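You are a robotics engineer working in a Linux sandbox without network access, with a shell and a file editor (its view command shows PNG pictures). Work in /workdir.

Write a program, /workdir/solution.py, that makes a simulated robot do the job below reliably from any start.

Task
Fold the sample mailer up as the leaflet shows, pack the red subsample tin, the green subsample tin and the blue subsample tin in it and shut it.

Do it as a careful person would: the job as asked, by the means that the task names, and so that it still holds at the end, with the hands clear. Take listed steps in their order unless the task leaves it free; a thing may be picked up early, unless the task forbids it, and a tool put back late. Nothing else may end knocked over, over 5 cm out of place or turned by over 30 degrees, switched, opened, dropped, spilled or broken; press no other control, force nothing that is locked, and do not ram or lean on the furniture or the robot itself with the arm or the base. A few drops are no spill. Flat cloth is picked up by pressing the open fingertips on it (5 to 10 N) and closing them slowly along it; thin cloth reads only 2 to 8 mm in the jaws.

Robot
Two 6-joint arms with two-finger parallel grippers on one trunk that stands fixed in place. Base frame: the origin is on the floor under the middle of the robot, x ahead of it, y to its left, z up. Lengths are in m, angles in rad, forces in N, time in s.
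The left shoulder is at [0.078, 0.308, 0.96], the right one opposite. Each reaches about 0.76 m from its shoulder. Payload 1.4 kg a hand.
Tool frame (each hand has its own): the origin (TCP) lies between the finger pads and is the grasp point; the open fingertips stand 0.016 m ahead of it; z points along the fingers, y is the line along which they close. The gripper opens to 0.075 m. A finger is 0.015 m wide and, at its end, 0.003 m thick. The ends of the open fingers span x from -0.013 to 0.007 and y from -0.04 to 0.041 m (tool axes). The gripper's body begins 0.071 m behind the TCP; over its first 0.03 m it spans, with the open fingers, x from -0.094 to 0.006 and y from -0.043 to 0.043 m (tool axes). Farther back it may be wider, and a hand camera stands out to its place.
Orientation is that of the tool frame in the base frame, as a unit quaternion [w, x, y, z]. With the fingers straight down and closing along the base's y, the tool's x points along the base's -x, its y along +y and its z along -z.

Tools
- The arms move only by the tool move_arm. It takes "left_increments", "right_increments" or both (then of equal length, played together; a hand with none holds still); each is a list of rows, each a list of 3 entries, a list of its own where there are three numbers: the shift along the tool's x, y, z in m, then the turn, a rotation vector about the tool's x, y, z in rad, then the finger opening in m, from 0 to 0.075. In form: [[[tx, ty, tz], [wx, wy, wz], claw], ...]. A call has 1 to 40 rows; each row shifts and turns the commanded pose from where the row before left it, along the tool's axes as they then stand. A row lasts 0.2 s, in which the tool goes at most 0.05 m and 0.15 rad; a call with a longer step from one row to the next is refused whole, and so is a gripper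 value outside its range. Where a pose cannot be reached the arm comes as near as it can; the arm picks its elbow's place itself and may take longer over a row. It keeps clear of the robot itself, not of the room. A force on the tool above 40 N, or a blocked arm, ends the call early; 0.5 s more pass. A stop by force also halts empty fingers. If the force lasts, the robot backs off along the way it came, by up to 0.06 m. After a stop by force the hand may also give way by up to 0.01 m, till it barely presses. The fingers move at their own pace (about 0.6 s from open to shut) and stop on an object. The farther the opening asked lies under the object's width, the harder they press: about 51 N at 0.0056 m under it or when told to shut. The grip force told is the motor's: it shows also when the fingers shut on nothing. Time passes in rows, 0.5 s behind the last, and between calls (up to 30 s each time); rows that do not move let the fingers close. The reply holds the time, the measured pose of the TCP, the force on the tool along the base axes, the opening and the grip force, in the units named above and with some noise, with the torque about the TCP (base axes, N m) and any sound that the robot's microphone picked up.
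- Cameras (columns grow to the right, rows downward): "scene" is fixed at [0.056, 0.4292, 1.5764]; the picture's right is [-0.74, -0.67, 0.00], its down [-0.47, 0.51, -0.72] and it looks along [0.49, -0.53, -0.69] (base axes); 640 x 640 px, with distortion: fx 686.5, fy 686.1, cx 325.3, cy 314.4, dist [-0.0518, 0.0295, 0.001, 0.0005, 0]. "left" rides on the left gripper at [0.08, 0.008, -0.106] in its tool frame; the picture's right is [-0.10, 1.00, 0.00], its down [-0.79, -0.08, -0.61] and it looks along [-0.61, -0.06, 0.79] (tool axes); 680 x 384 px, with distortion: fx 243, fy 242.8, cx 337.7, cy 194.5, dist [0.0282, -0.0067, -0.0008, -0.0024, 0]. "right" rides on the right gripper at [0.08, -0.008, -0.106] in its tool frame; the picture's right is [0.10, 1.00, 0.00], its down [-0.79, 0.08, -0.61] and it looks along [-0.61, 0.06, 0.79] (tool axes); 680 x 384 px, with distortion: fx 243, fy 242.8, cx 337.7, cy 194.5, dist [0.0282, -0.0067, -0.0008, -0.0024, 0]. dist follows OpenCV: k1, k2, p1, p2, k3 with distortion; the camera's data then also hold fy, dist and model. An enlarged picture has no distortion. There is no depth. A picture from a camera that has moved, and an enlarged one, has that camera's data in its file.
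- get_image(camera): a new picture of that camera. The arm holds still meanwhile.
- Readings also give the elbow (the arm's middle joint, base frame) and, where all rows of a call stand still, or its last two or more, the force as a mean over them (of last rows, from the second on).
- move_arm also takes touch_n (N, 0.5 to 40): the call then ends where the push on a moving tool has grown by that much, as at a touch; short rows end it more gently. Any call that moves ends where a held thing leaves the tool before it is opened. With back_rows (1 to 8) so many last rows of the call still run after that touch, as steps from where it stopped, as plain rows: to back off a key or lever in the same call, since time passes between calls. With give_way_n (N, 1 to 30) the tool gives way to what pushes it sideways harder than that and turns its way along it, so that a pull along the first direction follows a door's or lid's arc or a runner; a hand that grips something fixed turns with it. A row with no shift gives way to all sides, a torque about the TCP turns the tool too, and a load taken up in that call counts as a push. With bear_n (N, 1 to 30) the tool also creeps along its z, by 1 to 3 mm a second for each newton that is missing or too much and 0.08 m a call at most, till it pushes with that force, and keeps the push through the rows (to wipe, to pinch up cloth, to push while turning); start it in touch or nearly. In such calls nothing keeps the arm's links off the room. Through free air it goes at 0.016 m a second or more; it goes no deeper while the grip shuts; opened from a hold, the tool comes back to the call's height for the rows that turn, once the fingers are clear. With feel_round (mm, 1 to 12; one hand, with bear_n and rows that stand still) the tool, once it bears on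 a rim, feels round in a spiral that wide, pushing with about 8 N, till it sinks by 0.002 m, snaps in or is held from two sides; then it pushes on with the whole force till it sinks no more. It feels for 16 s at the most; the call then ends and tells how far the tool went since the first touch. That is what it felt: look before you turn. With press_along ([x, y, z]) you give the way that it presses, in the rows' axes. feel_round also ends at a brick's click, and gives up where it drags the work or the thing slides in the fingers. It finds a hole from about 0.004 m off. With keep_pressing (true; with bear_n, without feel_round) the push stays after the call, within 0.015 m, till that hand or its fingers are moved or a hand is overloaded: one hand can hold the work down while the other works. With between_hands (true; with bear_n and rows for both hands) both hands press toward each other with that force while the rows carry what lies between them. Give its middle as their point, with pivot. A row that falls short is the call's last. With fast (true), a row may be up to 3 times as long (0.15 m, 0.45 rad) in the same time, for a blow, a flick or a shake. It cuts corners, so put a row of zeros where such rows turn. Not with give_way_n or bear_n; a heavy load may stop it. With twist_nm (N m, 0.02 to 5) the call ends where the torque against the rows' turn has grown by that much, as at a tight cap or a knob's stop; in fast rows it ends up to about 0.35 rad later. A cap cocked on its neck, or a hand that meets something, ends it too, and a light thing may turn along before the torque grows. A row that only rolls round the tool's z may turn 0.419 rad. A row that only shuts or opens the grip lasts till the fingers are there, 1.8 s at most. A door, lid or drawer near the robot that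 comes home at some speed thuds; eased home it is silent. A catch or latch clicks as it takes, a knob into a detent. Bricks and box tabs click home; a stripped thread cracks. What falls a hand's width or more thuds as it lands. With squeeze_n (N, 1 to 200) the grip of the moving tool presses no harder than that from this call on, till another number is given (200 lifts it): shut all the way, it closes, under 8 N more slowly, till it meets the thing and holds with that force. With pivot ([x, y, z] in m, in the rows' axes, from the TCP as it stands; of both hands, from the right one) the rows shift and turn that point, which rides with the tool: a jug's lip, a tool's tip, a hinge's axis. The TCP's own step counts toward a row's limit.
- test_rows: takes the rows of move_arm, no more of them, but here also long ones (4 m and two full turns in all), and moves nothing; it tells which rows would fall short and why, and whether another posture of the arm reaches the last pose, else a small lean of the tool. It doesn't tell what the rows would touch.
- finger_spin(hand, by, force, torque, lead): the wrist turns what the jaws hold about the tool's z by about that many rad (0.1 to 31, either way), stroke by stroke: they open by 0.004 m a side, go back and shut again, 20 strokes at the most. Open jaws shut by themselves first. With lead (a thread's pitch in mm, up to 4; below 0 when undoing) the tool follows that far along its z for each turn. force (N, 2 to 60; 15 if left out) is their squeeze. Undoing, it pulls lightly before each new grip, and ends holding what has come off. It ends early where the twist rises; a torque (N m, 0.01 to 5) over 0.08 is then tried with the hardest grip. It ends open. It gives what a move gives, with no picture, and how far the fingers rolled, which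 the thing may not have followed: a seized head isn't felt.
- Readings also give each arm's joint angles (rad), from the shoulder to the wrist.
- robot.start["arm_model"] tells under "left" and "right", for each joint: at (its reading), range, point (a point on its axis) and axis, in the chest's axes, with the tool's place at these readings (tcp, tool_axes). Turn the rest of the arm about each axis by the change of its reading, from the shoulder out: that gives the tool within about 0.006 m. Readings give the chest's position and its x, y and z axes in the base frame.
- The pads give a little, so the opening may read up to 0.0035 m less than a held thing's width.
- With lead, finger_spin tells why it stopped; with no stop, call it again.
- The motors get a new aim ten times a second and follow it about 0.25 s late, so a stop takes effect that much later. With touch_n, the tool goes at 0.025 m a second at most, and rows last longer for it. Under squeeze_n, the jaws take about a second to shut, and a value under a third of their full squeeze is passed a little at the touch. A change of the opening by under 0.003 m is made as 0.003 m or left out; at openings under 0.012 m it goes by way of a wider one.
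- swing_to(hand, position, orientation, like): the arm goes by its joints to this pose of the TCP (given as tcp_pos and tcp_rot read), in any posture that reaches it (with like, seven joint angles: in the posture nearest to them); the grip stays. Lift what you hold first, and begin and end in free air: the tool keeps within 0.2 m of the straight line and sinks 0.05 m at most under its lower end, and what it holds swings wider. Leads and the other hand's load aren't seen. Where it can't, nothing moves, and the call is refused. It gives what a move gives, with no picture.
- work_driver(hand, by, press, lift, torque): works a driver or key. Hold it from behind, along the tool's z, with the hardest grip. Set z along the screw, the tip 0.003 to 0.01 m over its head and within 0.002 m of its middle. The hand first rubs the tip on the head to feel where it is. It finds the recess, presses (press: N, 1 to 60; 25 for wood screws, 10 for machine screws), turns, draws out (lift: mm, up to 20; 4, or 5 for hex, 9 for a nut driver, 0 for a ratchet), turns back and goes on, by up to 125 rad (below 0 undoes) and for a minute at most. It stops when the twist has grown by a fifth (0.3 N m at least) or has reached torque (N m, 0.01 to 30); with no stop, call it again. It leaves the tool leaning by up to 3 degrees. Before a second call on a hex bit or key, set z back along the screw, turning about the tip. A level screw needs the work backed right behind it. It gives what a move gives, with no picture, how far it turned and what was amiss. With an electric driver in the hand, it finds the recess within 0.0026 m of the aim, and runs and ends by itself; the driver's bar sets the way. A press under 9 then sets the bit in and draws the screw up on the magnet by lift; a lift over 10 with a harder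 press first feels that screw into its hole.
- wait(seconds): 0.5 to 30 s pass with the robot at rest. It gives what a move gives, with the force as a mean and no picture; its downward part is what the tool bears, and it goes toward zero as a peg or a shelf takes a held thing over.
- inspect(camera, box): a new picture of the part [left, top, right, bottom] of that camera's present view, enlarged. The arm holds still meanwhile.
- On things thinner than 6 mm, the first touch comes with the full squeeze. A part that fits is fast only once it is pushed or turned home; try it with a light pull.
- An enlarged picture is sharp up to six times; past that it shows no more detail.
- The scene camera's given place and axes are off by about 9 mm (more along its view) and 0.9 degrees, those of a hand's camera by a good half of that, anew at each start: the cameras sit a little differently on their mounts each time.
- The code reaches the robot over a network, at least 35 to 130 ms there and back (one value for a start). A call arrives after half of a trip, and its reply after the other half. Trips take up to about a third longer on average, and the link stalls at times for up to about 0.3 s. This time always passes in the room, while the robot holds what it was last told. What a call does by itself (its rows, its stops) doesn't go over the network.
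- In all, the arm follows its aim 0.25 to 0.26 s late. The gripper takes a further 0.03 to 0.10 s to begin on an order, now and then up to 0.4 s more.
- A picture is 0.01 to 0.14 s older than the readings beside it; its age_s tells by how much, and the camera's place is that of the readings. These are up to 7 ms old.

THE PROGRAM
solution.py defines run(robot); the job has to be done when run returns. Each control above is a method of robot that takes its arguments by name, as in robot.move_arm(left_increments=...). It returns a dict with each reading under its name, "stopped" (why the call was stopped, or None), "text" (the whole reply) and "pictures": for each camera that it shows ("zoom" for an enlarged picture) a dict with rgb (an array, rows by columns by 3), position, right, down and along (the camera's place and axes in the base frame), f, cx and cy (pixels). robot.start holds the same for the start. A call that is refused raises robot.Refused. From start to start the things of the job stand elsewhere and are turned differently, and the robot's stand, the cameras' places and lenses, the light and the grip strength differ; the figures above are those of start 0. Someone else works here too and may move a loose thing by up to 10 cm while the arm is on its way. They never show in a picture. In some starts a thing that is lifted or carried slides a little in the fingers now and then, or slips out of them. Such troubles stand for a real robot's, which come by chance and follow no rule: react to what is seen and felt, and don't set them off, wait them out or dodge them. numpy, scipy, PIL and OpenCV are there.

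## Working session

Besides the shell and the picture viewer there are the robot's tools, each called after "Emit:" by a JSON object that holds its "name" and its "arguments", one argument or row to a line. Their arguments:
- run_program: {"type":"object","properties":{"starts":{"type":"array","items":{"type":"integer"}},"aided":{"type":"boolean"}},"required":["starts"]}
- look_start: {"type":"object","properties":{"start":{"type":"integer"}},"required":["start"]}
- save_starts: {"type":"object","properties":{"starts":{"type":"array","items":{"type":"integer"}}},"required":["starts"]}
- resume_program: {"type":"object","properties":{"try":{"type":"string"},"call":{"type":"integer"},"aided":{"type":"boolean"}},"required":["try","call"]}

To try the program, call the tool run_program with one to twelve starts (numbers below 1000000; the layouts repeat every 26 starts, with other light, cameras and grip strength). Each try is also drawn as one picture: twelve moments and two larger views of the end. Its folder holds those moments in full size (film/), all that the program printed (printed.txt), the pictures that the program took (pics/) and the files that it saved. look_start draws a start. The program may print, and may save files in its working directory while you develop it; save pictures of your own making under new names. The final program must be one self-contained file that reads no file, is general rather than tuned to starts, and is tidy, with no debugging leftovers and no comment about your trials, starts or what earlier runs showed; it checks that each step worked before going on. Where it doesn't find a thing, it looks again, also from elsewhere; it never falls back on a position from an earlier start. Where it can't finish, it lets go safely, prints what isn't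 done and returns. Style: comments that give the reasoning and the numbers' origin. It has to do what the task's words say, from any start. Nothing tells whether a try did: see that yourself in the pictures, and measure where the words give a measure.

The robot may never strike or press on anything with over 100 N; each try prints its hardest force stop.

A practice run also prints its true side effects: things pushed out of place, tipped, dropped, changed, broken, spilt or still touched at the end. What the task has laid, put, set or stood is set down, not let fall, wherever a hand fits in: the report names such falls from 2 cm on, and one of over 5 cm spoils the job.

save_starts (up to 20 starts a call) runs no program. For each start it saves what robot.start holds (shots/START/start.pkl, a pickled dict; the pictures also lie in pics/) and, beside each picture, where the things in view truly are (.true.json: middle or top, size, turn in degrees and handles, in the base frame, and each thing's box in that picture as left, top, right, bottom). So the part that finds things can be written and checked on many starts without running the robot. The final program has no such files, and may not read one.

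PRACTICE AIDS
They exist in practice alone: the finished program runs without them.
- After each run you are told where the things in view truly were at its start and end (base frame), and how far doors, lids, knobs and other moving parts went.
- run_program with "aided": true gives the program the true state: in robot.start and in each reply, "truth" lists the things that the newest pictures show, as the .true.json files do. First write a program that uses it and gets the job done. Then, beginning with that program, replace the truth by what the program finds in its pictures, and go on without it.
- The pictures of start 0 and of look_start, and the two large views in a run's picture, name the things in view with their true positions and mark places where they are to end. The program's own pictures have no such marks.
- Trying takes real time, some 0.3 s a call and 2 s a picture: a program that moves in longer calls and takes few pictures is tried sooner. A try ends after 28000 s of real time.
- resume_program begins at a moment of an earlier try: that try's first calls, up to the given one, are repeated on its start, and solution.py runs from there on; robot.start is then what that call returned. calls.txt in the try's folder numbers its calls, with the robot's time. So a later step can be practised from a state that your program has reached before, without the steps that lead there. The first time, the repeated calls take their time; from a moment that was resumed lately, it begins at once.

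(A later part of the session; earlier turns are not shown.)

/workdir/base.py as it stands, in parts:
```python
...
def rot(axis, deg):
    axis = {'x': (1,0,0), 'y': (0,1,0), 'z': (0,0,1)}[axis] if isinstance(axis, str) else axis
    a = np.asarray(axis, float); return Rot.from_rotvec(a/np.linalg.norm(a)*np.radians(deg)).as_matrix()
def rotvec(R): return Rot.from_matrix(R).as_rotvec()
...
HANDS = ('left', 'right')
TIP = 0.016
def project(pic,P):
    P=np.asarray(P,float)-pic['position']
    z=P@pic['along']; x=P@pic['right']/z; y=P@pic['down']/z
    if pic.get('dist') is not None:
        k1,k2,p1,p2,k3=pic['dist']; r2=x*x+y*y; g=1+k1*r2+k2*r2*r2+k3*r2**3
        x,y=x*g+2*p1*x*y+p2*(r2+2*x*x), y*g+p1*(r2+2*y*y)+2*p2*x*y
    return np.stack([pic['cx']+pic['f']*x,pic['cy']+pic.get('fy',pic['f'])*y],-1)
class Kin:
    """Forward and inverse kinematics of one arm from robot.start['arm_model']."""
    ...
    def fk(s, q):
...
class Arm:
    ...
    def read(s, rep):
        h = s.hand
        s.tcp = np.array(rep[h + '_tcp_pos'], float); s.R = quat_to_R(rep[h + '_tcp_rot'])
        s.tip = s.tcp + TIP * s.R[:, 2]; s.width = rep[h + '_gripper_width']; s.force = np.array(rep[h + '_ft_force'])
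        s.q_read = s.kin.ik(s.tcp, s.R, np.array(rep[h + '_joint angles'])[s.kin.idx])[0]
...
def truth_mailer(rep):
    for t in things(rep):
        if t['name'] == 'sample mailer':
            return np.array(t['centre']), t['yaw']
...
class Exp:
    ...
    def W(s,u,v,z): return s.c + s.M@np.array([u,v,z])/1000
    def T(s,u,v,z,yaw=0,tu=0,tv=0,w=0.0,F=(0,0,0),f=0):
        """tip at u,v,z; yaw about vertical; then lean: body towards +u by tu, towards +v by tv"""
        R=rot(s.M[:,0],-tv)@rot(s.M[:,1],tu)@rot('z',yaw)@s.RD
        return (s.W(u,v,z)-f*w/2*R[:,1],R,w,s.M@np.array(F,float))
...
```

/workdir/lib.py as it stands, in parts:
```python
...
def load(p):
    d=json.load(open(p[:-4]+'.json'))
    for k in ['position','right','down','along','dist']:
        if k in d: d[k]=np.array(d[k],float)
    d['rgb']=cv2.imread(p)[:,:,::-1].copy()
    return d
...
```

View /workdir/v/m.png

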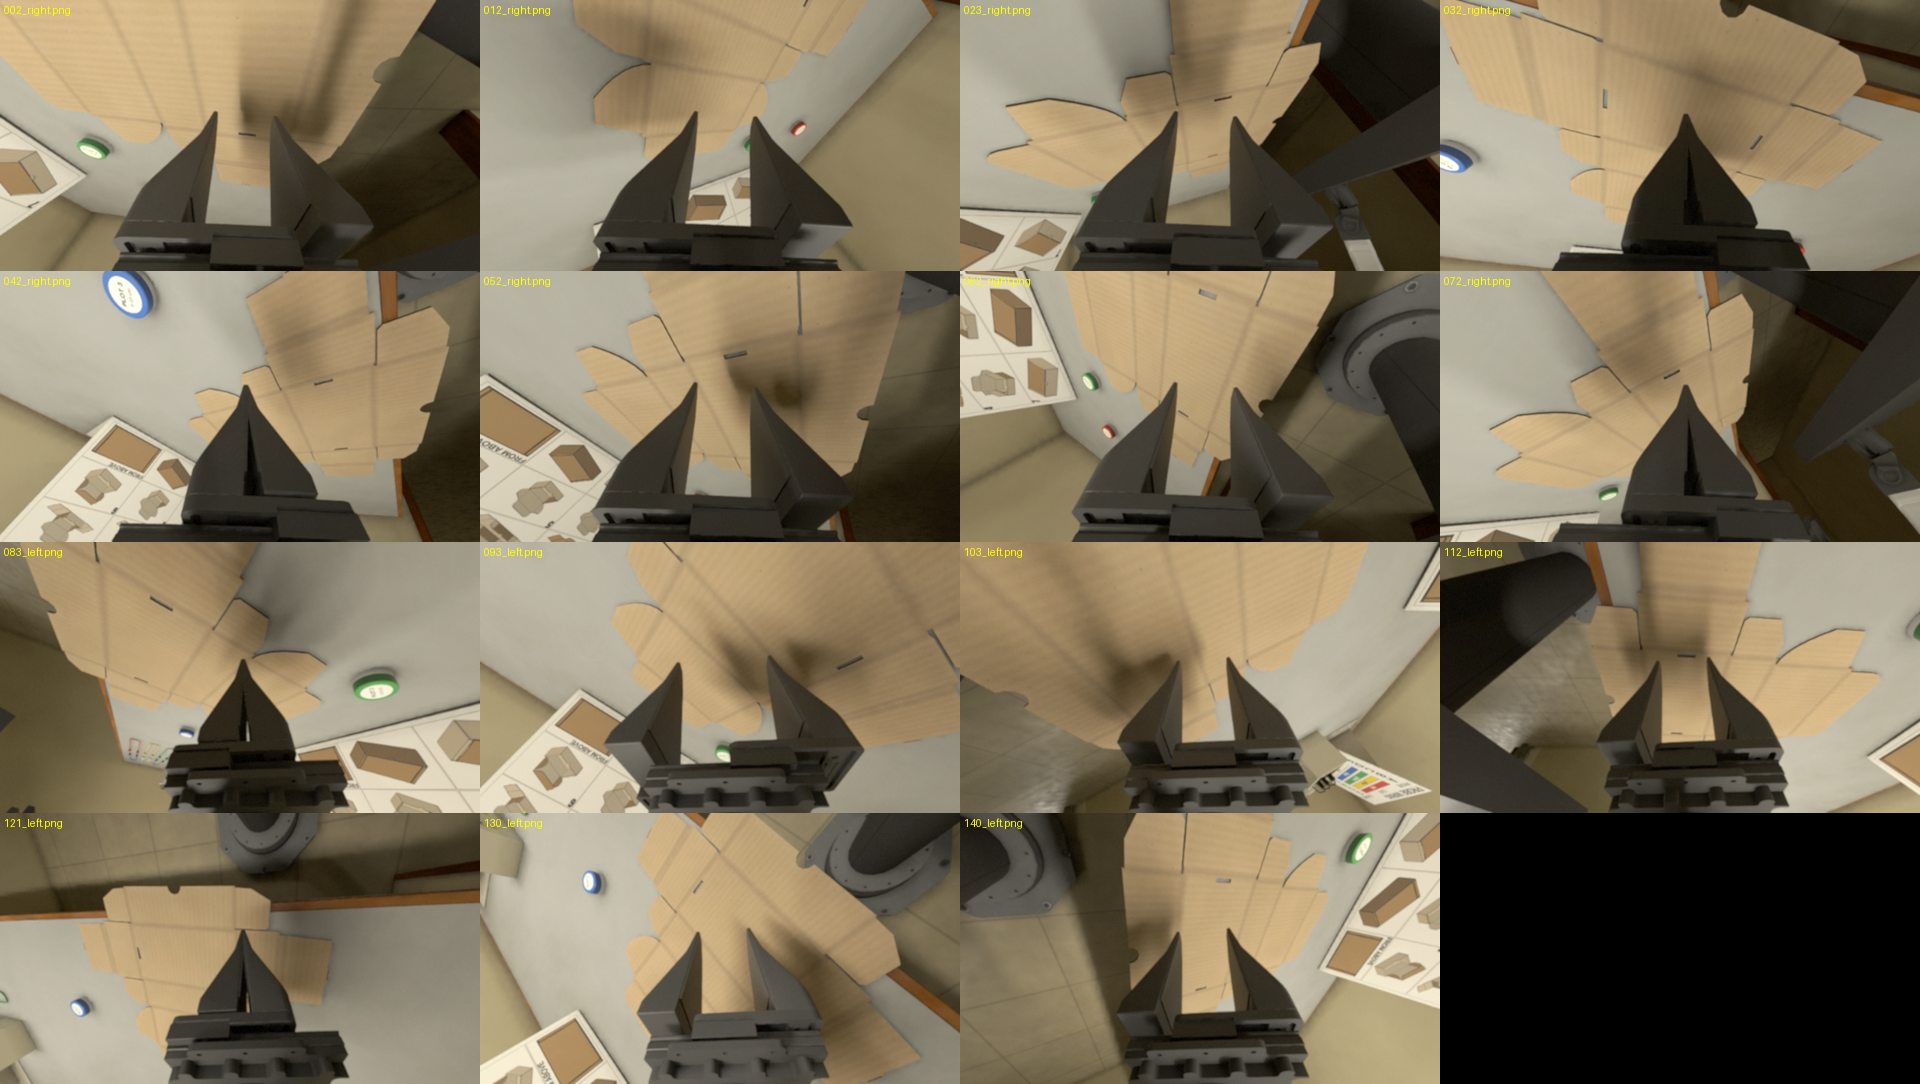

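```bash
cd /workdir; cat > cal1.py <<'E'
import pickle,sys,glob
exec(open('base.py').read())
HALF=[(10.7,-109.3),(90,-109.3),None,(91,-107.3),(112.5,-105.7),(136.5,-91.5),(136.5,-58.5),None,(137,-52.5),(151.8,-52.5),None,(153,-48.5),(213.7,-46),(213.7,-10),None,(213.7,10),(213.7,46),(153,48.5),None,(151.8,52.5),(137,52.5),None,
(136.5,58.5),(136.5,91.5),(112.5,105.7),(100,106.6),None,(106,124),(115,132.5),(130,154.5),(130,186),(83,202),None,(76.7,210),(76.7,238),None,(55,260),(0,260)]
SLOT=[(84,-11),(84,11),(88.7,11),(88.7,-11),(84,-11)]
def segs():
    S=[]
    for L in (HALF,SLOT):
        for a,b in zip(L,L[1:]):
            if a and b: S+= [(a,b),((-b[0],b[1]),(-a[0],a[1]))]
    return np.array(S,float)
SEG=segs()
def samples(step=4):
    P=[];N=[];I=[]
    for i,(a,b) in enumerate(SEG):
        l=np.linalg.norm(b-a); t=(b-a)/l; k=max(1,int((l-3)/step))
        for s in (np.arange(k)+.5)/k: P.append(a+t*(1.5+s*(l-3))); N.append((t[1],-t[0])); I.append(i)
    return np.array(P),np.array(N),np.array(I)
P2,N2,ID=samples()
def cam(pic,x):
    Q=Rot.from_rotvec(x[3:]).as_matrix(); d=dict(pic)
    d['position']=np.array(pic['position'])+x[:3]
    for k in ('right','down','along'): d[k]=Q@np.array(pic[k])
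    return d
def feature(rgb):
    f=cv2.GaussianBlur(rgb.astype(np.float32),(0,0),0.7)
    return f
def fit(pic,c,yaw,ranges=(24,16,10,6,4,3,3),TH=0.0028,x=None):
    M=rot('z',yaw); f=feature(pic['rgb']); H,W=f.shape[:2]
    P=np.c_[P2/1000,np.full(len(P2),TH)]@M.T+c; N=np.c_[N2,np.zeros(len(P2))]@M.T; Tn=np.cross([0,0,1.],N)
    lum=f.sum(2); g=(f[...,0]-f[...,2])
    dark=cv2.dilate(((lum<150)&(g<0.07*lum+3)).astype(np.uint8),np.ones((5,5))).astype(np.float32)
    x=np.zeros(6) if x is None else x.copy()
    for L in ranges:
        p=cam(pic,x); v=p['position']-P; v/=np.linalg.norm(v,axis=1)[:,None]
        side=np.clip((v*N).sum(1)/v[:,2],0,9)
        Pz=P-np.outer((side>0)*TH*0.5,[0,0,1])
        uv=project(p,Pz); t=project(p,Pz+1e-4*Tn)-uv; n=np.c_[t[:,1],-t[:,0]]; n/=np.linalg.norm(n,axis=1)[:,None]
        o=project(p,Pz+1e-3*N)-uv; sc=(o*n).sum(1); n*=np.sign(sc)[:,None]; sc=np.abs(sc)
        d=(Pz-p['position']); ok=(d@p['along']>0.5*np.linalg.norm(d,axis=1))&(uv[:,0]>4)&(uv[:,0]<W-5)&(uv[:,1]>4)&(uv[:,1]<H-5)
        s=np.arange(-L-2,L+2.01,0.5); q=(uv[:,None]+s[None,:,None]*n[:,None]).astype(np.float32)
        G=cv2.remap(g,q[...,0],q[...,1],cv2.INTER_LINEAR,borderMode=cv2.BORDER_REPLICATE)
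        Lm=cv2.remap(lum,q[...,0],q[...,1],cv2.INTER_LINEAR,borderMode=cv2.BORDER_REPLICATE)
        D=cv2.remap(dark,q[...,0],q[...,1],cv2.INTER_LINEAR)
        e=(G[:,:-4]-G[:,4:])*(D[:,2:-2]<0.1)*(D[:,4:]<0.1)*(G[:,:-4]>0.1*Lm[:,:-4]); e=e*np.exp(-0.5*(s[2:-2]/(1.2*L))**2)
        k=e[:,1:-1].argmax(1)+1; r=np.arange(len(k)); a,b,cc=e[r,k-1],e[r,k],e[r,k+1]
        off=s[2:-2][k]+0.5*0.5*(a-cc)/np.minimum(a-2*b+cc,-1e-6); ok&=(b>10)&(b>=a)&(b>=cc)
        J=np.stack([((project(cam(pic,x+np.eye(6)[j]*1e-5),Pz)-uv)*n).sum(1)/1e-5 for j in range(6)],1)
        sig=np.hypot(0.3,side*sc*0.7)
        dx=np.zeros(6); pr=np.diag(1/np.r_[[0.02]*3,[0.08]*3]**2)
        for it in range(8):
            res=off-J@dx; w=ok/(sig**2+(L/6)**2*(L>4))/(1+(res/np.hypot(2*sig,L/4*(L>3)))**2)**2*0.3
            Hs=J.T@(J*w[:,None]); dx=np.linalg.solve(Hs+pr,J.T@(w*off)-pr@x)
        x+=dx
    res=off-J@dx; inl=ok&(np.abs(res)<2.5*sig)
    return dict(x=x,H=Hs,n=inl.sum(),ok=ok.sum(),rms=np.sqrt(np.mean(res[inl]**2)),uv=uv,hit=uv+off[:,None]*n,inl=inl,okm=ok,mm=res/sc,side=side,sc=sc)
if __name__=='__main__':
  for d in sorted(glob.glob('runs/021*')):
    st,out=pickle.load(open(d+'/cal.pkl','rb')); c,yaw=truth_mailer(st); c[2]=0.74; ims=[]
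    for o in out:
        best=None
        for x0 in [np.zeros(6)]+[np.r_[0,0,0,a*0.06] for a in np.r_[np.eye(3),-np.eye(3)]]:
            r=fit(o['pic'],c,yaw,x=x0)
            if best is None or r['n']>best['n']: best=r
        o['fit']=r=best
        im=o['pic']['rgb'].copy()
        for u,i,k in zip(r['uv'],r['inl'],r['okm']):
            if abs(u).max()<1e3: cv2.circle(im,(int(u[0]),int(u[1])),1,(0,255,0) if i else (255,0,0) if k else (0,0,255),-1)
        ims.append(cv2.resize(im,(480,271),interpolation=cv2.INTER_AREA))
        if d.endswith('14'): print(o['hand'][0],r['n'],r['ok'],round(r['rms'],2),np.round(r['x'][:3]*1e3,1),np.round(np.degrees(r['x'][3:]),1),np.round(np.sqrt(np.diag(np.linalg.inv(r['H']))[:3])*1e3,1))
    pickle.dump((st,out),open(d+'/cal2.pkl','wb'))
    if d.endswith('14'): cv2.imwrite('v/m.png',np.vstack([np.hstack(ims[i:i+16:4]) for i in (0,16,32)])[:,:,::-1])
E
time python3 cal1.py
```

```text
r 119 127 0.24 [ -4.6  18.7 -16.8] [ 2.1 -4.4 -0.6] [0.7 0.5 0.4]
r 214 222 0.22 [ -2.6  14.7 -12. ] [ 0.2 -5.4 -0.3] [0.3 0.2 0.2]
r 166 173 0.28 [-14.4  -1.6 -27.5] [ 0.1 -5.7 -0. ] [0.2 0.4 0.3]
r 162 163 0.29 [  1.7   0.5 -11.8] [ 0.6 -5.3 -0.3] [0.2 0.3 0.2]
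r 124 125 0.22 [ 12.6  10.4 -10.6] [ 1.1 -9.1 -0.4] [0.3 0.4 0.6]
r 198 199 0.21 [-9.9 20.5 -3.7] [ 1.6 -4.9 -0.4] [0.2 0.2 0.4]
r 111 117 0.29 [ 4.  17.8 -7.1] [ 1.2 -5.   0.3] [0.6 0.4 0.4]
r 179 181 0.22 [  5.3  10.7 -21.4] [ 2.  -4.5 -0.2] [0.2 0.3 0.2]
r 208 217 0.26 [ -4.8  19.  -13.6] [ 0.2 -5.9 -0.1] [0.2 0.2 0.2]
r 184 196 0.21 [-0.5 16.6 -3.6] [ 1.1 -5.  -0.3] [0.2 0.3 0.3]
r 127 128 0.23 [  4.6  10.3 -14. ] [ 1.9 -4.6 -0.4] [0.2 0.3 0.4]
r 110 121 0.3 [-12.9  16.7 -17.1] [ 2.2 -4.6 -0.7] [0.6 0.3 0.1]
r 199 200 0.29 [  0.3   3.9 -26.9] [ 1.8 -4.6  0. ] [0.1 0.3 0.1]
r 167 174 0.2 [-5.4 18.3  2.2] [ 0.6 -5.2 -0.3] [0.2 0.2 0.2]
r 232 235 0.29 [  0.2   8.7 -27.2] [ 1.9 -5.2 -0.1] [0.2 0.3 0.3]
r 154 160 0.29 [ -0.9  -2.6 -21.6] [ 0.7 -5.3  0. ] [0.2 0.3 0.2]
r 227 230 0.23 [  3.7  13.4 -13. ] [ 0.5 -5.2 -0.1] [0.2 0.2 0.2]
r 197 199 0.25 [-2.2 15.7 -7.7] [ 1.1 -5.1 -0.5] [0.1 0.1 0.2]
r 155 157 0.26 [  4.8  10.1 -19.6] [ 1.3 -4.9 -0.1] [0.3 0.3 0.2]
r 103 116 0.22 [-8.4 21.  -6. ] [ 2.1 -4.3 -0.4] [1.  0.5 0.5]
r 153 154 0.2 [  1.1  16.7 -15.8] [ 1.8 -4.6  0. ] [0.2 0.2 0.2]
r 178 178 0.4 [  3.6   0.2 -16.3] [ 0.6 -5.3 -0.1] [0.2 0.2 0.2]
r 252 258 0.21 [  8.2   8.8 -10.7] [-0.4 -5.5 -0.1] [0.2 0.2 0.2]
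r 134 141 0.27 [ -1.1  19.3 -18.6] [ 2.  -4.3 -0.3] [0.4 0.5 0.3]
r 145 148 0.24 [ -6.3  19.7 -14.1] [ 2.8 -3.6 -0.4] [0.3 0.3 0.6]
r 108 114 0.21 [ -9.4   7.4 -31.8] [ 1.7 -5.3 -0. ] [0.6 0.3 0.3]
r 126 131 0.3 [ -9.4 -10.  -22.8] [ 2.2 -5.2 -0.4] [0.2 0.3 0.2]
r 144 150 0.16 [-1.2 22.1 -7.8] [ 2.3 -4.2 -0. ] [0.5 0.5 0.8]
r 196 199 0.26 [ -3.7  17.2 -20.3] [ 0.4 -5.9 -0.1] [0.1 0.2 0.2]
r 166 167 0.29 [  0.9  10.  -24.4] [ 1.6 -5.4 -0.1] [0.3 0.4 0.3]
l 116 122 0.24 [ 6.8 12.8  5.5] [2.2 3.5 0.7] [0.4 0.2 0.2]
l 148 158 0.27 [ 6.5 11.7  2.9] [2.4 4.1 0.2] [0.4 0.3 0.2]
l 195 197 0.24 [ 0.7 11.6  6. ] [0.6 4.2 0.2] [0.2 0.2 0.2]
l 198 209 0.28 [14.2  8.4  7.2] [0.3 3.6 0.8] [0.4 0.5 0.2]
l 199 202 0.33 [0.8 6.1 7.6] [-0.4  4.1 -0.1] [0.3 0.2 0.3]
l 187 190 0.29 [ 7.  13.8 -6.1] [2.3 4.3 0.2] [0.3 0.3 0.2]
l 105 115 0.22 [8.9 8.  0. ] [1.4 3.4 0. ] [0.3 0.4 0.2]
l 160 164 0.42 [ 6.  10.7  4.1] [ 1.1  3.7 -0. ] [0.2 0.4 0.2]
l 185 187 0.29 [5.5 9.6 6.2] [1.7 3.4 0.4] [0.2 0.3 0.1]
l 172 178 0.25 [ 2.4 10.4  2.5] [1.4 4.3 0.1] [0.2 0.2 0.2]
l 106 108 0.2 [ 5.1 15.5 -4.9] [ 2.6  3.8 -0.1] [0.9 0.6 0.4]
l 174 185 0.26 [ 5.6  7.2 10.4] [-0.6  3.4  0.5] [0.3 0.2 0.3]
l 188 193 0.24 [15.2  8.1  8.7] [-0.6  3.4  1. ] [0.2 0.4 0.5]
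l 156 169 0.26 [ 5.5 12.9 -0.7] [2.  4.2 0.4] [0.2 0.3 0.3]
l 138 146 0.23 [4.7 9.7 4.9] [1.8 3.9 0.1] [0.2 0.2 0.2]
l 204 207 0.21 [3.3 9.7 4.3] [0.2 4.  0.6] [0.2 0.2 0.3]
l 225 233 0.21 [ 4.  12.2 -2.7] [1.5 4.2 0.2] [0.3 0.2 0.4]
l 162 179 0.2 [ 5.4  7.5 11. ] [0.1 3.8 0.1] [0.3 0.2 0.2]
l 213 213 0.29 [11.4  5.2 11.8] [-0.1  3.3  1. ] [0.3 0.4 0.3]
l 174 177 0.24 [8.8 6.7 8.4] [0.5 3.5 0.6] [0.2 0.4 0.2]
l 170 171 0.22 [ 7.8 10.2  5.4] [2.3 4.2 0.8] [0.3 0.4 0.4]
l 165 177 0.28 [5.3 8.3 1.3] [ 2.3  4.  -0. ] [0.2 0.2 0.2]
l 175 188 0.25 [13.3  7.8  5.2] [0.3 3.7 0.2] [0.2 0.5 0.2]
l 169 175 0.25 [13.3  6.7  9.4] [0.7 3.1 0.9] [0.3 0.4 0.2]
l 131 133 0.25 [ 4.8  9.8 -1.1] [ 2.3  4.  -0.2] [0.2 0.3 0.3]
l 186 195 0.28 [5.2 6.5 8.1] [1.2 3.5 0. ] [0.2 0.3 0.1]
l 142 147 0.23 [ 7.4 12.   1.8] [2.9 3.5 0.2] [0.2 0.4 0.4]
l 171 175 0.28 [4.9 7.9 8.3] [1.1 3.7 0.6] [0.2 0.2 0.1]
l 176 178 0.25 [1.5 9.5 4.6] [0.9 4.3 0.3] [0.2 0.2 0.2]
l 143 146 0.24 [ 6.8 13.2 -0.2] [1.6 3.8 0.9] [0.3 0.2 0.2]
real	0m16.856s
user	0m16.177s
sys	0m0.935s
```

View /workdir/v/m.png

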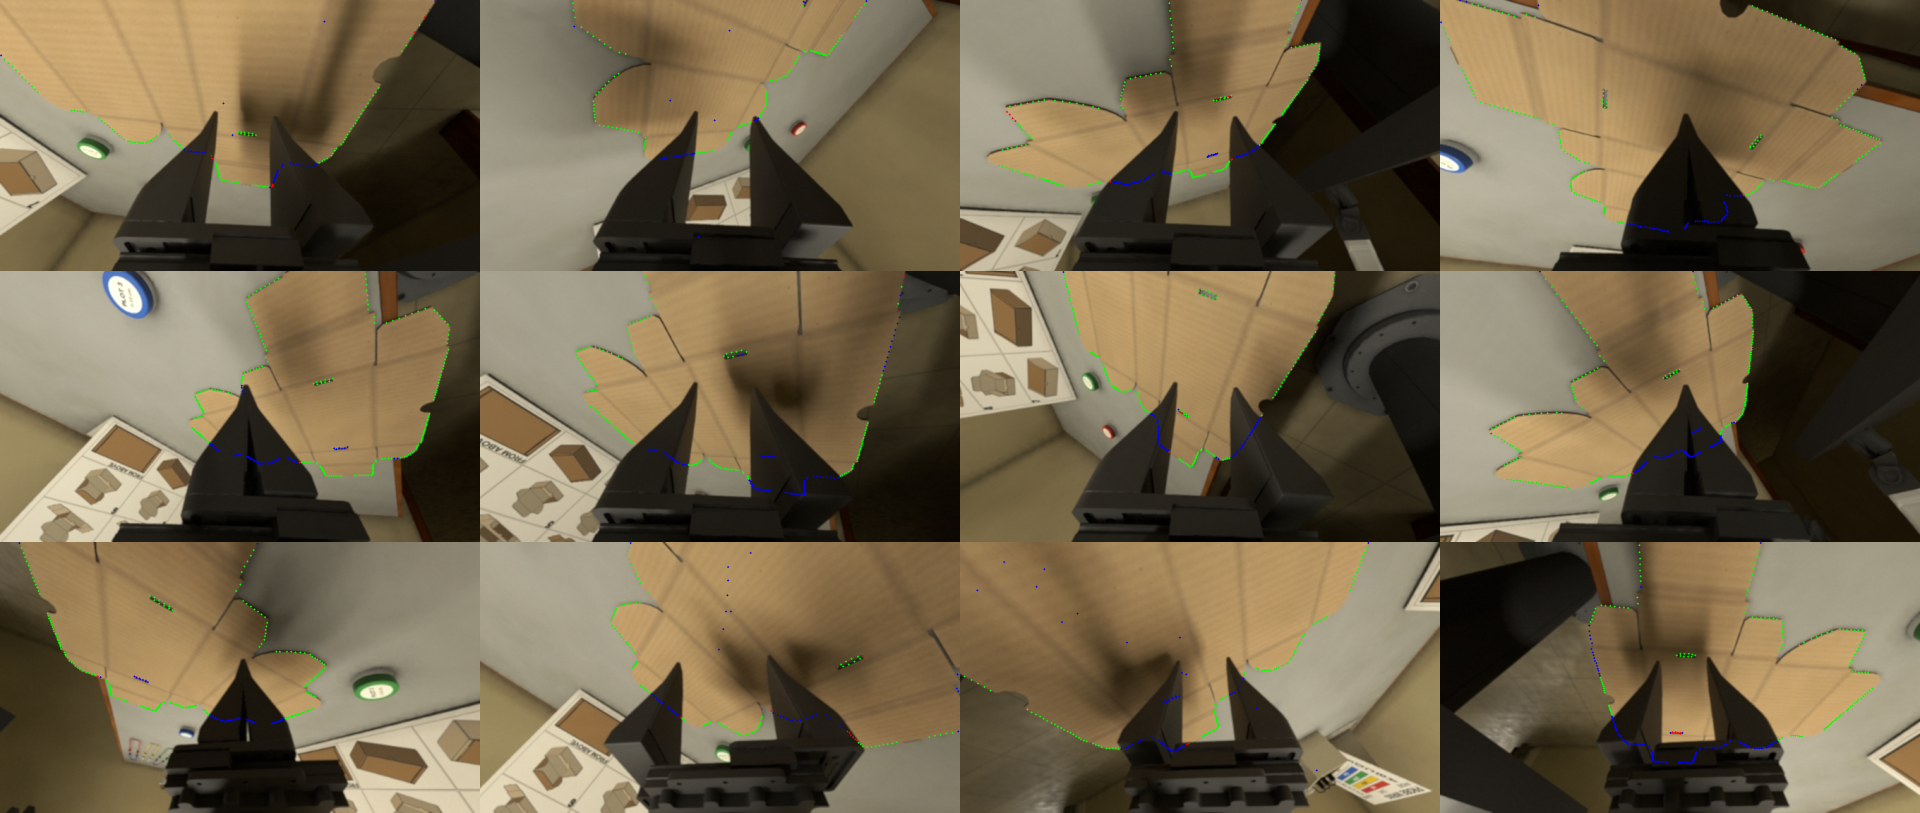

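```bash
cd /workdir; cat > cal2.py <<'E'
from cal1 import *
from scipy.optimize import least_squares
np.set_printoptions(linewidth=200,suppress=True)
def grav(K,q):
    p,R,J,pt=K.fk(q); ax=J[3:].T
    C=[(1,(pt[1]+pt[2])/2,1.2),(2,(pt[2]+pt[3])/2,1.0),(3,pt[4],0.4),(4,pt[5]+0.0*R[:,2],0.4),(5,p+R@[-0.035,0,-0.09],0.7)]
    return np.array([sum(np.cross(c-pt[j],[0,0,-9.81*m])@ax[j] for i,c,m in C if i>=j) for j in range(6)])
def feats(o,K,model):
    q=o['q']; B=[np.eye(6)]
    if 'g' in model: B.append(np.diag(grav(K,q)/np.array([1,10,10,2,2,2]))[:,1:5])
    if 'b' in model: B.append(np.diag(o['lead']))
    if 's' in model: B.append(np.diag(np.tanh(grav(K,q)/0.1))[:,3:])
    if 'k' in model: B.append(np.diag(q-np.array([0,1,1.3,0.7,1.57,0])))
    return np.hstack(B)
for d in sorted(glob.glob('runs/021*')):
  st,out=pickle.load(open(d+'/cal2.pkl','rb')); c,yaw=truth_mailer(st); c[2]=0.74
  for h in HANDS:
    K=Kin(st,h); O=[o for o in out if o['hand']==h and o['fit']['n']>80]
    for o in O:
        p=o['pic']; o['C']=np.array([p['right'],p['down'],p['along']]).T
    tm=np.mean([o['R'].T@(o['pic']['position']-o['tcp']) for o in O],0); Rm=Rot.from_matrix([o['R'].T@o['C'] for o in O]).mean().as_matrix()
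    print(d,h,len(O),'mount',np.round(tm*1e3,1),'ik-vs-joints',np.round(np.degrees(np.mean([o['q']-np.array(o['joints'])[K.idx] for o in O],0)),2),np.round(np.degrees(np.std([o['q']-np.array(o['joints'])[K.idx] for o in O],0)),2))
    for model in ('','g','gb','gbs','gbk'):
        Fs=[feats(o,K,model) for o in O]
        def raw(x):
            r=[]
            for o,F in zip(O,Fs):
                p,R=K.fk(o['q']+F@x[9:])[:2]
                pc=p+R@(tm+x[:3]); Rc=R@Rot.from_rotvec(x[3:6]).as_matrix()@Rm
                Z=rot('z',np.degrees(x[8])); f=o['fit']['x']
                pm=Z@(o['pic']['position']+f[:3]-c)+c+[x[6],x[7],0]; Rmeas=Z@Rot.from_rotvec(f[3:]).as_matrix()@o['C']
                w=rotvec(Rmeas@Rc.T); r.append(np.r_[pm-pc+np.cross(w,p+TIP*R[:,2]-pc),w])
            return np.array(r)
        n=9+Fs[0].shape[1]
        pri=np.r_[[0.005]*3,[0.01]*3,0.0005,0.0005,0.005,[0.05]*(n-9)]
        s=least_squares(lambda x:np.r_[(raw(x)/np.r_[[0.0005]*3,[0.002]*3]).ravel(),x/pri],np.zeros(n),loss='soft_l1')
        r=raw(s.x); md=lambda a:1.48*np.median(np.abs(a),0)
        print(f'  {model:4}res mm',np.round(md(r[:,:3])*1e3,1),'deg',np.round(np.degrees(md(r[:,3:])),2),'cam',np.round(s.x[:3]*1e3,1),np.round(np.degrees(s.x[3:6]),1),'q',np.round(np.degrees(s.x[9:15]),1),np.round(np.degrees(s.x[15:]),2))
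E
time python3 cal2.py
```

```text
runs/021_start14 left 30 mount [  78.9    8.2 -106.4] ik-vs-joints [-0.04 -0.07  0.13 -0.07 -0.01 -0.01] [0.04 0.06 0.09 0.09 0.07 0.05]
      res mm [1.2 1.  1.3] deg [0.12 0.34 0.24] cam [ 2.  -2.9 -5.3] [ 0.6 -0.1  0.1] q [-0.9  0.3  0.5  3.2 -0.9 -0.1] []
  g   res mm [1.3 1.1 1.2] deg [0.12 0.14 0.25] cam [ 1.8 -2.9 -3.5] [ 0.6 -0.   0.1] q [-1.1  1.1 -1.4  3.4 -0.8  0.1] [-0.49  2.09  1.37  0.1 ]
  gb  res mm [0.6 0.7 0.7] deg [0.12 0.09 0.08] cam [ 2.2 -2.8 -4.5] [ 0.5 -0.   0.1] q [-1.   0.9 -1.4  3.3 -0.9  0. ] [-0.17  1.9   1.05 -0.31 -0.16 -0.17 -0.09 -0.04 -0.1  -0.  ]
  gbs res mm [0.5 0.6 0.7] deg [0.11 0.12 0.08] cam [ 2.2 -2.8 -4.7] [ 0.5 -0.   0.1] q [-1.   0.9 -1.2  3.2 -0.9  0. ] [-0.14  1.63  0.66 -1.   -0.16 -0.17 -0.07 -0.03 -0.09 -0.02  0.15  0.12 -0.17]
  gbk res mm [0.5 0.6 0.5] deg [0.12 0.09 0.08] cam [ 2.3 -2.8 -4.1] [0.6 0.1 0.1] q [-1.2 -1.5  0.1  3.  -0.9  0.1] [ 1.91 -1.49  2.68  3.43 -0.18 -0.16 -0.08 -0.04 -0.11  0.02  0.2  -1.07  0.23  0.94  1.21 -0.04]
runs/021_start14 right 30 mount [  79.6   -7.7 -107. ] ik-vs-joints [ 0.05  0.02 -0.05 -0.    0.    0.04] [0.04 0.07 0.1  0.09 0.05 0.06]
      res mm [1.  1.9 2.4] deg [0.15 0.18 0.23] cam [-12.4  -2.9  13.4] [ 0.1 -0.   0. ] q [ 0.1 -0.   0.2 -5.2  0.7 -0.3] []
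  g   res mm [0.9 1.6 1.6] deg [0.25 0.19 0.22] cam [-12.8  -3.   16.1] [ 0.1 -0.   0. ] q [ 0.1 -2.   0.3 -5.2  0.6 -0.4] [1.26 0.85 1.22 0.31]
  gb  res mm [0.7 1.1 1.6] deg [0.25 0.17 0.25] cam [-12.8  -2.9  15. ] [ 0.1 -0.   0. ] q [ 0.  -1.5 -0.5 -5.2  0.6 -0.4] [ 1.2   1.54  1.04 -0.22 -0.16 -0.09 -0.03 -0.04 -0.11  0.03]
  gbs res mm [0.6 1.  1.6] deg [0.25 0.15 0.26] cam [-12.8  -2.9  15.1] [ 0.1 -0.   0. ] q [ 0.  -1.4 -0.3 -5.2  0.7 -0.4] [ 1.18  1.12  0.63 -0.99 -0.16 -0.09 -0.01 -0.04 -0.09  0.01  0.11  0.11 -0.36]
  gbk res mm [0.7 0.6 1.5] deg [0.26 0.14 0.22] cam [-12.9  -2.8  13.4] [ 0.1 -0.   0. ] q [ 0.2 -2.8  0.8 -5.5  0.7 -0.4] [ 2.    0.57  0.07  0.53 -0.15 -0.07  0.01 -0.03 -0.11 -0.04 -0.23 -1.46 -0.86 -0.8   0.27  0.12]
runs/021_start21 left 29 mount [  79.6    7.2 -106.6] ik-vs-joints [-0.01  0.01 -0.   -0.03  0.    0.01] [0.04 0.06 0.14 0.12 0.05 0.06]
      res mm [1.5 0.9 1. ] deg [0.18 0.38 0.3 ] cam [-2.2  2.8  2.5] [-0.1 -0.2 -0.2] q [-1.3  0.8  0.1  4.1 -1.2  3.2] []
  g   res mm [1.3 1.2 0.8] deg [0.14 0.18 0.27] cam [-2.4  2.8  4.5] [-0.2 -0.1 -0.2] q [-1.5  1.1 -0.7  4.4 -1.4  3.3] [-0.22  0.02  1.47  0.99]
  gb  res mm [0.5 0.9 0.8] deg [0.14 0.15 0.1 ] cam [-2.1  2.8  3.4] [-0.2 -0.1 -0.2] q [-1.4  1.  -1.2  4.4 -1.4  3.1] [ 0.03  1.25  0.84  0.82 -0.17 -0.08  0.03 -0.01 -0.09 -0.03]
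  gbs res mm [0.4 0.8 0.7] deg [0.15 0.14 0.08] cam [-2.1  2.9  3.3] [-0.2 -0.1 -0.2] q [-1.4  1.  -1.2  4.3 -1.4  3.1] [-0.01  1.24  0.71 -0.62 -0.18 -0.07  0.04 -0.01 -0.11 -0.06  0.05  0.22 -0.17]
  gbk res mm [0.5 0.8 0.8] deg [0.13 0.17 0.08] cam [-2.1  2.9  3.9] [-0.2 -0.  -0.2] q [-1.5 -0.1 -1.3  4.6 -1.4  3.1] [ 0.89  1.41  0.3   4.5  -0.18 -0.09  0.03  0.02 -0.1   0.01  0.18 -0.36  0.08 -0.38  1.13 -0.07]
runs/021_start21 right 30 mount [  79.3   -7.8 -106.8] ik-vs-joints [-0.01  0.05 -0.05  0.   -0.   -0.  ] [0.04 0.05 0.08 0.08 0.06 0.07]
      res mm [0.8 1.4 0.8] deg [0.21 0.11 0.16] cam [ 1.4 -2.6 -1.3] [-0.  -0.1  0. ] q [-0.1 -0.3  1.2  1.5  0.3 -0.5] []
  g   res mm [0.6 1.5 0.9] deg [0.28 0.16 0.16] cam [ 1.2 -2.6 -0.1] [-0.  0.  0.] q [-0.1 -0.7  0.4  1.5  0.2 -0.5] [0.2  1.5  0.89 0.38]
  gb  res mm [0.4 0.8 0.8] deg [0.25 0.09 0.16] cam [ 1.9 -2.7 -1.4] [ 0. -0.  0.] q [-0.1 -0.2 -0.2  1.6  0.2 -0.6] [ 0.34  1.67  0.76 -0.25 -0.18 -0.11 -0.02 -0.05 -0.12 -0.1 ]
  gbs res mm [0.3 0.8 0.9] deg [0.23 0.09 0.16] cam [ 1.9 -2.7 -1.4] [-0. -0.  0.] q [-0.1 -0.2 -0.   1.5  0.2 -0.6] [ 0.28  1.21  0.37 -1.31 -0.18 -0.11 -0.02 -0.04 -0.1  -0.11  0.16  0.14 -0.09]
  gbk res mm [0.3 0.8 0.7] deg [0.24 0.09 0.16] cam [ 1.9 -2.7 -1.5] [0. 0. 0.] q [-0.2 -2.1  0.8  1.4  0.2 -0.6] [ 1.81 -0.03  0.92  2.05 -0.19 -0.11 -0.02 -0.06 -0.12 -0.1   0.14 -1.13 -0.16  0.01  0.79  0.  ]
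runs/021_start6 left 30 mount [  78.9    7.4 -106.4] ik-vs-joints [-0.   -0.03  0.04 -0.02 -0.01 -0.  ] [0.04 0.06 0.1  0.11 0.06 0.07]
      res mm [0.7 1.5 0.7] deg [0.1  0.17 0.24] cam [-1.1  4.7  4.2] [-0.6  0.2 -0. ] q [ 0.9  0.2  0.2 -2.3  1.6 -2.4] []
  g   res mm [0.8 1.2 0.6] deg [0.08 0.15 0.22] cam [-1.3  4.8  5.6] [-0.6  0.2 -0. ] q [ 0.9 -0.6 -0.1 -2.3  1.6 -2.4] [0.49 0.86 0.91 0.32]
  gb  res mm [0.4 0.7 0.5] deg [0.12 0.12 0.1 ] cam [-1.1  4.8  5.4] [-0.6  0.2 -0. ] q [ 0.8 -0.3 -0.5 -2.2  1.6 -2.4] [ 0.44  1.03  0.87  0.09 -0.15 -0.08 -0.02 -0.03 -0.06  0.  ]
  gbs res mm [0.3 0.7 0.6] deg [0.09 0.12 0.11] cam [-1.1  4.8  5.4] [-0.6  0.2 -0. ] q [ 0.8 -0.3 -0.3 -2.2  1.6 -2.4] [ 0.43  0.62  0.31 -0.27 -0.15 -0.1  -0.04 -0.06 -0.06 -0.01  0.16  0.05 -0.12]
  gbk res mm [0.4 0.6 0.6] deg [0.11 0.12 0.1 ] cam [-1.1  4.7  5. ] [-0.6  0.2 -0. ] q [ 0.9 -0.8  0.5 -2.4  1.6 -2.4] [ 0.53  0.16  0.87  1.51 -0.15 -0.06  0.01 -0.03 -0.06 -0.01  0.11 -0.44 -0.45 -0.25  0.45  0.01]
runs/021_start6 right 30 mount [  79.3   -7.8 -106.9] ik-vs-joints [ 0.   -0.04  0.07 -0.06  0.02  0.02] [0.04 0.06 0.11 0.1  0.06 0.06]
      res mm [0.9 1.7 1.1] deg [0.13 0.13 0.18] cam [-8.7 -1.5 11.6] [-0.4 -0.3 -0. ] q [-0.5  0.4  0.2  3.9  1.2 -2. ] []
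  g   res mm [1.  1.6 0.9] deg [0.15 0.1  0.17] cam [-8.7 -1.6 12.7] [-0.3 -0.2 -0. ] q [-0.7  0.7 -0.9  3.9  1.1 -2.1] [-0.31  1.66  0.74  1.72]
  gb  res mm [0.6 0.9 0.4] deg [0.12 0.14 0.09] cam [-8.4 -1.5 11.7] [-0.4 -0.2 -0. ] q [-0.6  0.5 -1.1  3.9  1.1 -2. ] [ 0.13  1.71  0.61  0.99 -0.15 -0.16 -0.04 -0.05 -0.1  -0.03]
  gbs res mm [0.6 0.9 0.4] deg [0.11 0.11 0.1 ] cam [-8.4 -1.4 11.6] [-0.4 -0.2 -0. ] q [-0.6  0.5 -1.   3.8  1.1 -2. ] [ 0.13  1.42  0.31 -0.19 -0.14 -0.17 -0.04 -0.04 -0.09 -0.04  0.12  0.16  0.02]
  gbk res mm [0.5 1.  0.4] deg [0.1  0.09 0.1 ] cam [-8.2 -1.5 11.7] [-0.4 -0.2 -0. ] q [-0.6 -0.1 -0.   3.5  1.1 -2. ] [ 0.65 -0.35  2.    1.18 -0.16 -0.16 -0.04 -0.06 -0.11 -0.02  0.15 -0.29  0.05  0.71  0.09 -0.03]
real	1m5.273s
user	1m5.307s
sys	0m0.140s
```

```bash
cd /workdir; cat > cal3.py <<'E'
from cal1 import *
np.set_printoptions(linewidth=200,suppress=True)
def grav(K,q):
    p,R,J,pt=K.fk(q); ax=J[3:].T
    C=[(1,(pt[1]+pt[2])/2,1.2),(2,(pt[2]+pt[3])/2,1.0),(3,pt[4],0.4),(4,pt[5],0.4),(5,p+R@[-0.035,0,-0.09],0.7)]
    return np.array([sum(np.cross(c-pt[j],[0,0,-9.81*m])@ax[j] for i,c,m in C if i>=j) for j in range(6)])
sk=lambda a:np.cross(np.eye(3),a)
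D=[]
for di,d in enumerate(sorted(glob.glob('runs/021*'))):
  st,out=pickle.load(open(d+'/cal2.pkl','rb')); c,yaw=truth_mailer(st); c[2]=0.74
  for h in HANDS:
    K=Kin(st,h); O=[o for o in out if o['hand']==h and o['fit']['n']>80]
    for o in O:
        p=o['pic']; o['C']=np.array([p['right'],p['down'],p['along']]).T; o['g']=grav(K,o['q']); o['qj']=np.array(o['joints'])[K.idx]
    tm=np.mean([o['R'].T@(o['pic']['position']-o['tcp']) for o in O],0); Rm=Rot.from_matrix([o['R'].T@o['C'] for o in O]).mean().as_matrix()
    D.append((di,K,O,tm,Rm,c))
def solve(base,sh,qk='q'):
    nS=16; x=np.zeros(nS+9+18*6)
    pri=np.r_[np.radians([.2,.2,.5,.5])*('g' in sh)+1e-9,np.radians([.3]*6)*('b' in sh)+1e-9,np.radians([.3]*6)*('s' in sh)+1e-9,[0.0005,0.0005,0.005]*3,np.tile(np.r_[[0.05]*6,[0.01]*3,[0.01]*3,[base[0]]*3,[base[1]]*3],6)]
    for it in range(6):
        A=[];r=[]
        for k,(di,K,O,tm,Rm,c) in enumerate(D):
            i0=nS+9+18*k; y=x[i0:i0+18]; b=x[nS+3*di:nS+3*di+3]
            for o in O:
                F=np.hstack([np.diag(o['g'])[:,1:5],np.diag(o['lead']),np.diag(np.tanh(o['g']/0.1))])
                p,R,J,pt=K.fk(o[qk]+y[:6]+F@x[:nS]); B=Rot.from_rotvec(y[15:]).as_matrix(); p=B@(p-pt[0])+pt[0]+y[12:15]; R=B@R
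                pc=p+R@(tm+y[6:9]); Rc=R@Rot.from_rotvec(y[9:12]).as_matrix()@Rm; tip=p+TIP*R[:,2]
                Z=rot('z',np.degrees(b[2])); f=o['fit']['x']
                pm=Z@(o['pic']['position']+f[:3]-c)+c+[b[0],b[1],0]; w=rotvec(Z@Rot.from_rotvec(f[3:]).as_matrix()@o['C']@Rc.T)
                r.append(np.r_[pm-pc+np.cross(w,tip-pc),w]); a=np.zeros((6,len(x)))
                J[:3]+=np.cross(J[3:].T,tip-p).T
                a[:,:nS]=J@F; a[:,i0:i0+6]=J; a[:3,i0+6:i0+9]=R; a[3:,i0+9:i0+12]=R; a[:3,i0+9:i0+12]=-sk(tip-pc)@R
                a[:3,i0+12:i0+15]=np.eye(3); a[3:,i0+15:i0+18]=np.eye(3); a[:3,i0+15:i0+18]=-sk(tip-pt[0])
                j=nS+3*di; a[0,j]=a[1,j+1]=a[5,j+2]=-1; a[:3,j+2]=-np.cross([0,0,1],tip-c); A.append(a)
        r=np.array(r); s=np.r_[[0.0005]*3,[0.002]*3]; W=(1/s**2/(1+((r/s)**2).mean(1,keepdims=True)/4*(it>1))).ravel(); A=np.vstack(A)
        x+=np.linalg.solve(A.T@(A*W[:,None])+np.diag(1/pri**2),A.T@(W*r.ravel())-x/pri**2)
    md=1.48*np.median(np.abs(r),0); print(base,sh,qk,'res',np.round(md[:3]*1e3,2),np.round(np.degrees(md[3:]),3),'shared deg',np.round(np.degrees(x[:nS]),3))
    return x
solve((1e-6,1e-6),'gb'); solve((1e-6,1e-6),'gb','qj'); solve((1e-6,1e-6),'gbs'); solve((1e-6,0.01),'gb'); x=solve((0.005,0.01),'gb'); x=solve((0.005,0.01),'gbs')
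y=x[25:].reshape(6,18)
print(np.round(np.c_[np.degrees(y[:,:6]),y[:,6:9]*1e3,np.degrees(y[:,9:12]),y[:,12:15]*1e3,np.degrees(y[:,15:])],1))
print(np.round(x[16:25]*1e3,1))
# outline residuals
mm=[[] for _ in SEG]
for di,K,O,*_ in D:
    for o in O:
        f=o['fit']; m=f['okm']&(f['side']==0)&(f['sc']>0.7)
        for i,v in zip(ID[m],f['mm'][m]): mm[i].append(v)
for i in range(0,len(SEG),2): print(SEG[i].tolist(),[(round(np.median(mm[j]),1),len(mm[j])) for j in (i,i+1) if mm[j]])
E
time python3 cal3.py | sed 's/np.float64//g'
```

```text
(1e-06, 1e-06) gb q res [1.14 1.01 1.06] [0.197 0.16  0.148] shared deg [ 0.015  0.145  0.398  0.027 -0.16  -0.132 -0.027 -0.048 -0.093 -0.024  0.     0.    -0.     0.     0.    -0.   ]
(1e-06, 1e-06) gb qj res [1.13 1.04 0.95] [0.209 0.168 0.144] shared deg [ 0.013  0.155  0.362  0.009 -0.161 -0.134 -0.023 -0.047 -0.094 -0.02   0.     0.    -0.     0.     0.    -0.   ]
(1e-06, 1e-06) gbs q res [1.12 1.03 1.03] [0.177 0.159 0.13 ] shared deg [ 0.015  0.127  0.246 -0.369 -0.16  -0.137 -0.027 -0.049 -0.087 -0.041  0.     0.026 -0.059  0.11   0.127 -0.173]
(1e-06, 0.01) gb q res [1.17 0.98 0.8 ] [0.145 0.158 0.107] shared deg [ 0.02   0.092  0.37   0.206 -0.16  -0.12  -0.021 -0.049 -0.1   -0.041  0.     0.    -0.     0.     0.     0.   ]
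(0.005, 0.01) gb q res [0.54 0.67 0.43] [0.106 0.103 0.085] shared deg [ 0.051  0.073  0.409  0.437 -0.157 -0.112 -0.029 -0.038 -0.093 -0.046  0.     0.    -0.     0.     0.     0.   ]
(0.005, 0.01) gbs q res [0.5  0.62 0.45] [0.095 0.093 0.093] shared deg [ 0.048  0.04   0.219 -0.023 -0.157 -0.113 -0.026 -0.039 -0.089 -0.044  0.     0.013 -0.018  0.134  0.128  0.054]
[[ -0.9   0.1  -0.4   3.8  -1.2  -0.    2.5  -2.7  -5.8   0.6   0.   -0.   12.6  -1.4  -5.5   0.   -0.7   0. ]
 [  0.2   1.   -0.4  -5.5  -0.2  -0.  -12.7  -3.4  15.2   0.    0.1  -0.  -21.6  -2.7   2.6  -0.4  -1.4  -0.1]
 [ -0.6  -0.1  -0.4   4.7  -1.7   3.3  -2.    3.4   2.8  -0.1  -0.1  -0.2  17.9   3.2  -4.    0.3  -0.3   0. ]
 [ -0.    0.3   0.4   1.7  -0.3  -0.3   1.9  -3.1  -1.9  -0.1   0.   -0.1  10.4  -0.2  -2.1  -0.2  -1.1   0. ]
 [  1.    0.2  -0.3  -2.2   1.2  -2.1  -1.1   5.3   5.6  -0.5   0.3   0.1  -5.4   1.4  -0.3   0.2  -0.7  -0. ]
 [ -0.7  -0.3  -0.5   4.4   0.9  -2.   -8.1  -1.7  10.5  -0.4  -0.2  -0.1  12.2   6.4  -4.8  -0.1  -0.1  -0. ]]
[ 0.1  0.   8.6 -0.3 -0.   4.6 -0.1 -0.1 -2.6]
[[10.7, -109.3], [90.0, -109.3]] [((-0.0), 1503), ((-0.0), 1512)]
[[91.0, -107.3], [112.5, -105.7]] [((-0.0), 310), ((0.0), 306)]
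[[112.5, -105.7], [136.5, -91.5]] [((0.1), 356), ((0.1), 286)]
[[136.5, -91.5], [136.5, -58.5]] [((0.3), 152), ((0.3), 122)]
[[137.0, -52.5], [151.8, -52.5]] [((0.2), 84), ((0.2), 92)]
[[153.0, -48.5], [213.7, -46.0]] [((0.0), 464), ((0.0), 475)]
[[213.7, -46.0], [213.7, -10.0]] [((-0.1), 182), ((-0.1), 208)]
[[213.7, 10.0], [213.7, 46.0]] [((-0.1), 131), ((-0.1), 242)]
[[213.7, 46.0], [153.0, 48.5]] [((0.0), 740), ((0.0), 852)]
[[151.8, 52.5], [137.0, 52.5]] [((0.3), 124), ((0.3), 139)]
[[136.5, 58.5], [136.5, 91.5]] [((0.2), 167), ((0.2), 172)]
[[136.5, 91.5], [112.5, 105.7]] [((0.0), 281), ((-0.0), 275)]
[[112.5, 105.7], [100.0, 106.6]] [((0.0), 135), ((0.0), 107)]
[[106.0, 124.0], [115.0, 132.5]] [((0.4), 25), ((0.5), 39)]
[[115.0, 132.5], [130.0, 154.5]] [((0.5), 87), ((0.5), 126)]
[[130.0, 154.5], [130.0, 186.0]] [((0.1), 180), ((0.2), 149)]
[[130.0, 186.0], [83.0, 202.0]] [((-0.3), 414), ((-0.2), 350)]
[[76.7, 210.0], [76.7, 238.0]] [((0.1), 93), ((0.0), 131)]
[[55.0, 260.0], [0.0, 260.0]] [((0.1), 153), ((0.1), 136)]
[[84.0, -11.0], [84.0, 11.0]] [((0.0), 126), ((-0.0), 179)]
[[84.0, 11.0], [88.7, 11.0]] [((-0.1), 14), ((0.0), 15)]
[[88.7, 11.0], [88.7, -11.0]] [((-0.1), 187), ((-0.0), 136)]
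[[88.7, -11.0], [84.0, -11.0]] [((0.1), 75), ((0.1), 80)]
real	0m2.438s
user	0m4.402s
sys	0m0.114s
```

```bash
cd /workdir; python3 - <<'E'
import json,glob,numpy as np
for n in range(26):
    seen={}
    for f in glob.glob(f'shots/{n}/pics/*.true.json')+glob.glob(f'runs/*_start{n}/pics/*.true.json'):
        for x in json.load(open(f))['things']:
            if 'mailer' not in x['name'] and 'tin' not in x['name']: seen[x['name']]=(x.get('centre',x.get('top')),x.get('size'),x.get('yaw'))
    print(n,seen)
E
python3 - <<'E'
from PIL import Image
ims=[Image.open(f'/workdir/shots/{n}/pics/000_scene.png').resize((384,384)).point(lambda v:int(255*(v/255)**0.75)) for n in (1,7,9,10,12,13,16,18,19,20,22,23,24,8,5)]
W=Image.new('RGB',(1920,1152))
for i,m in enumerate(ims): W.paste(m,(i%5*384,i//5*384))
W.save('/workdir/v/m.png')
E
```

```text
0 {}
1 {}
2 {}
3 {}
4 {}
5 {}
6 {}
7 {}
8 {}
9 {}
10 {}
11 {}
12 {}
13 {}
14 {}
15 {}
16 {}
17 {}
18 {}
19 {}
20 {}
21 {}
22 {}
23 {}
24 {}
25 {}
```

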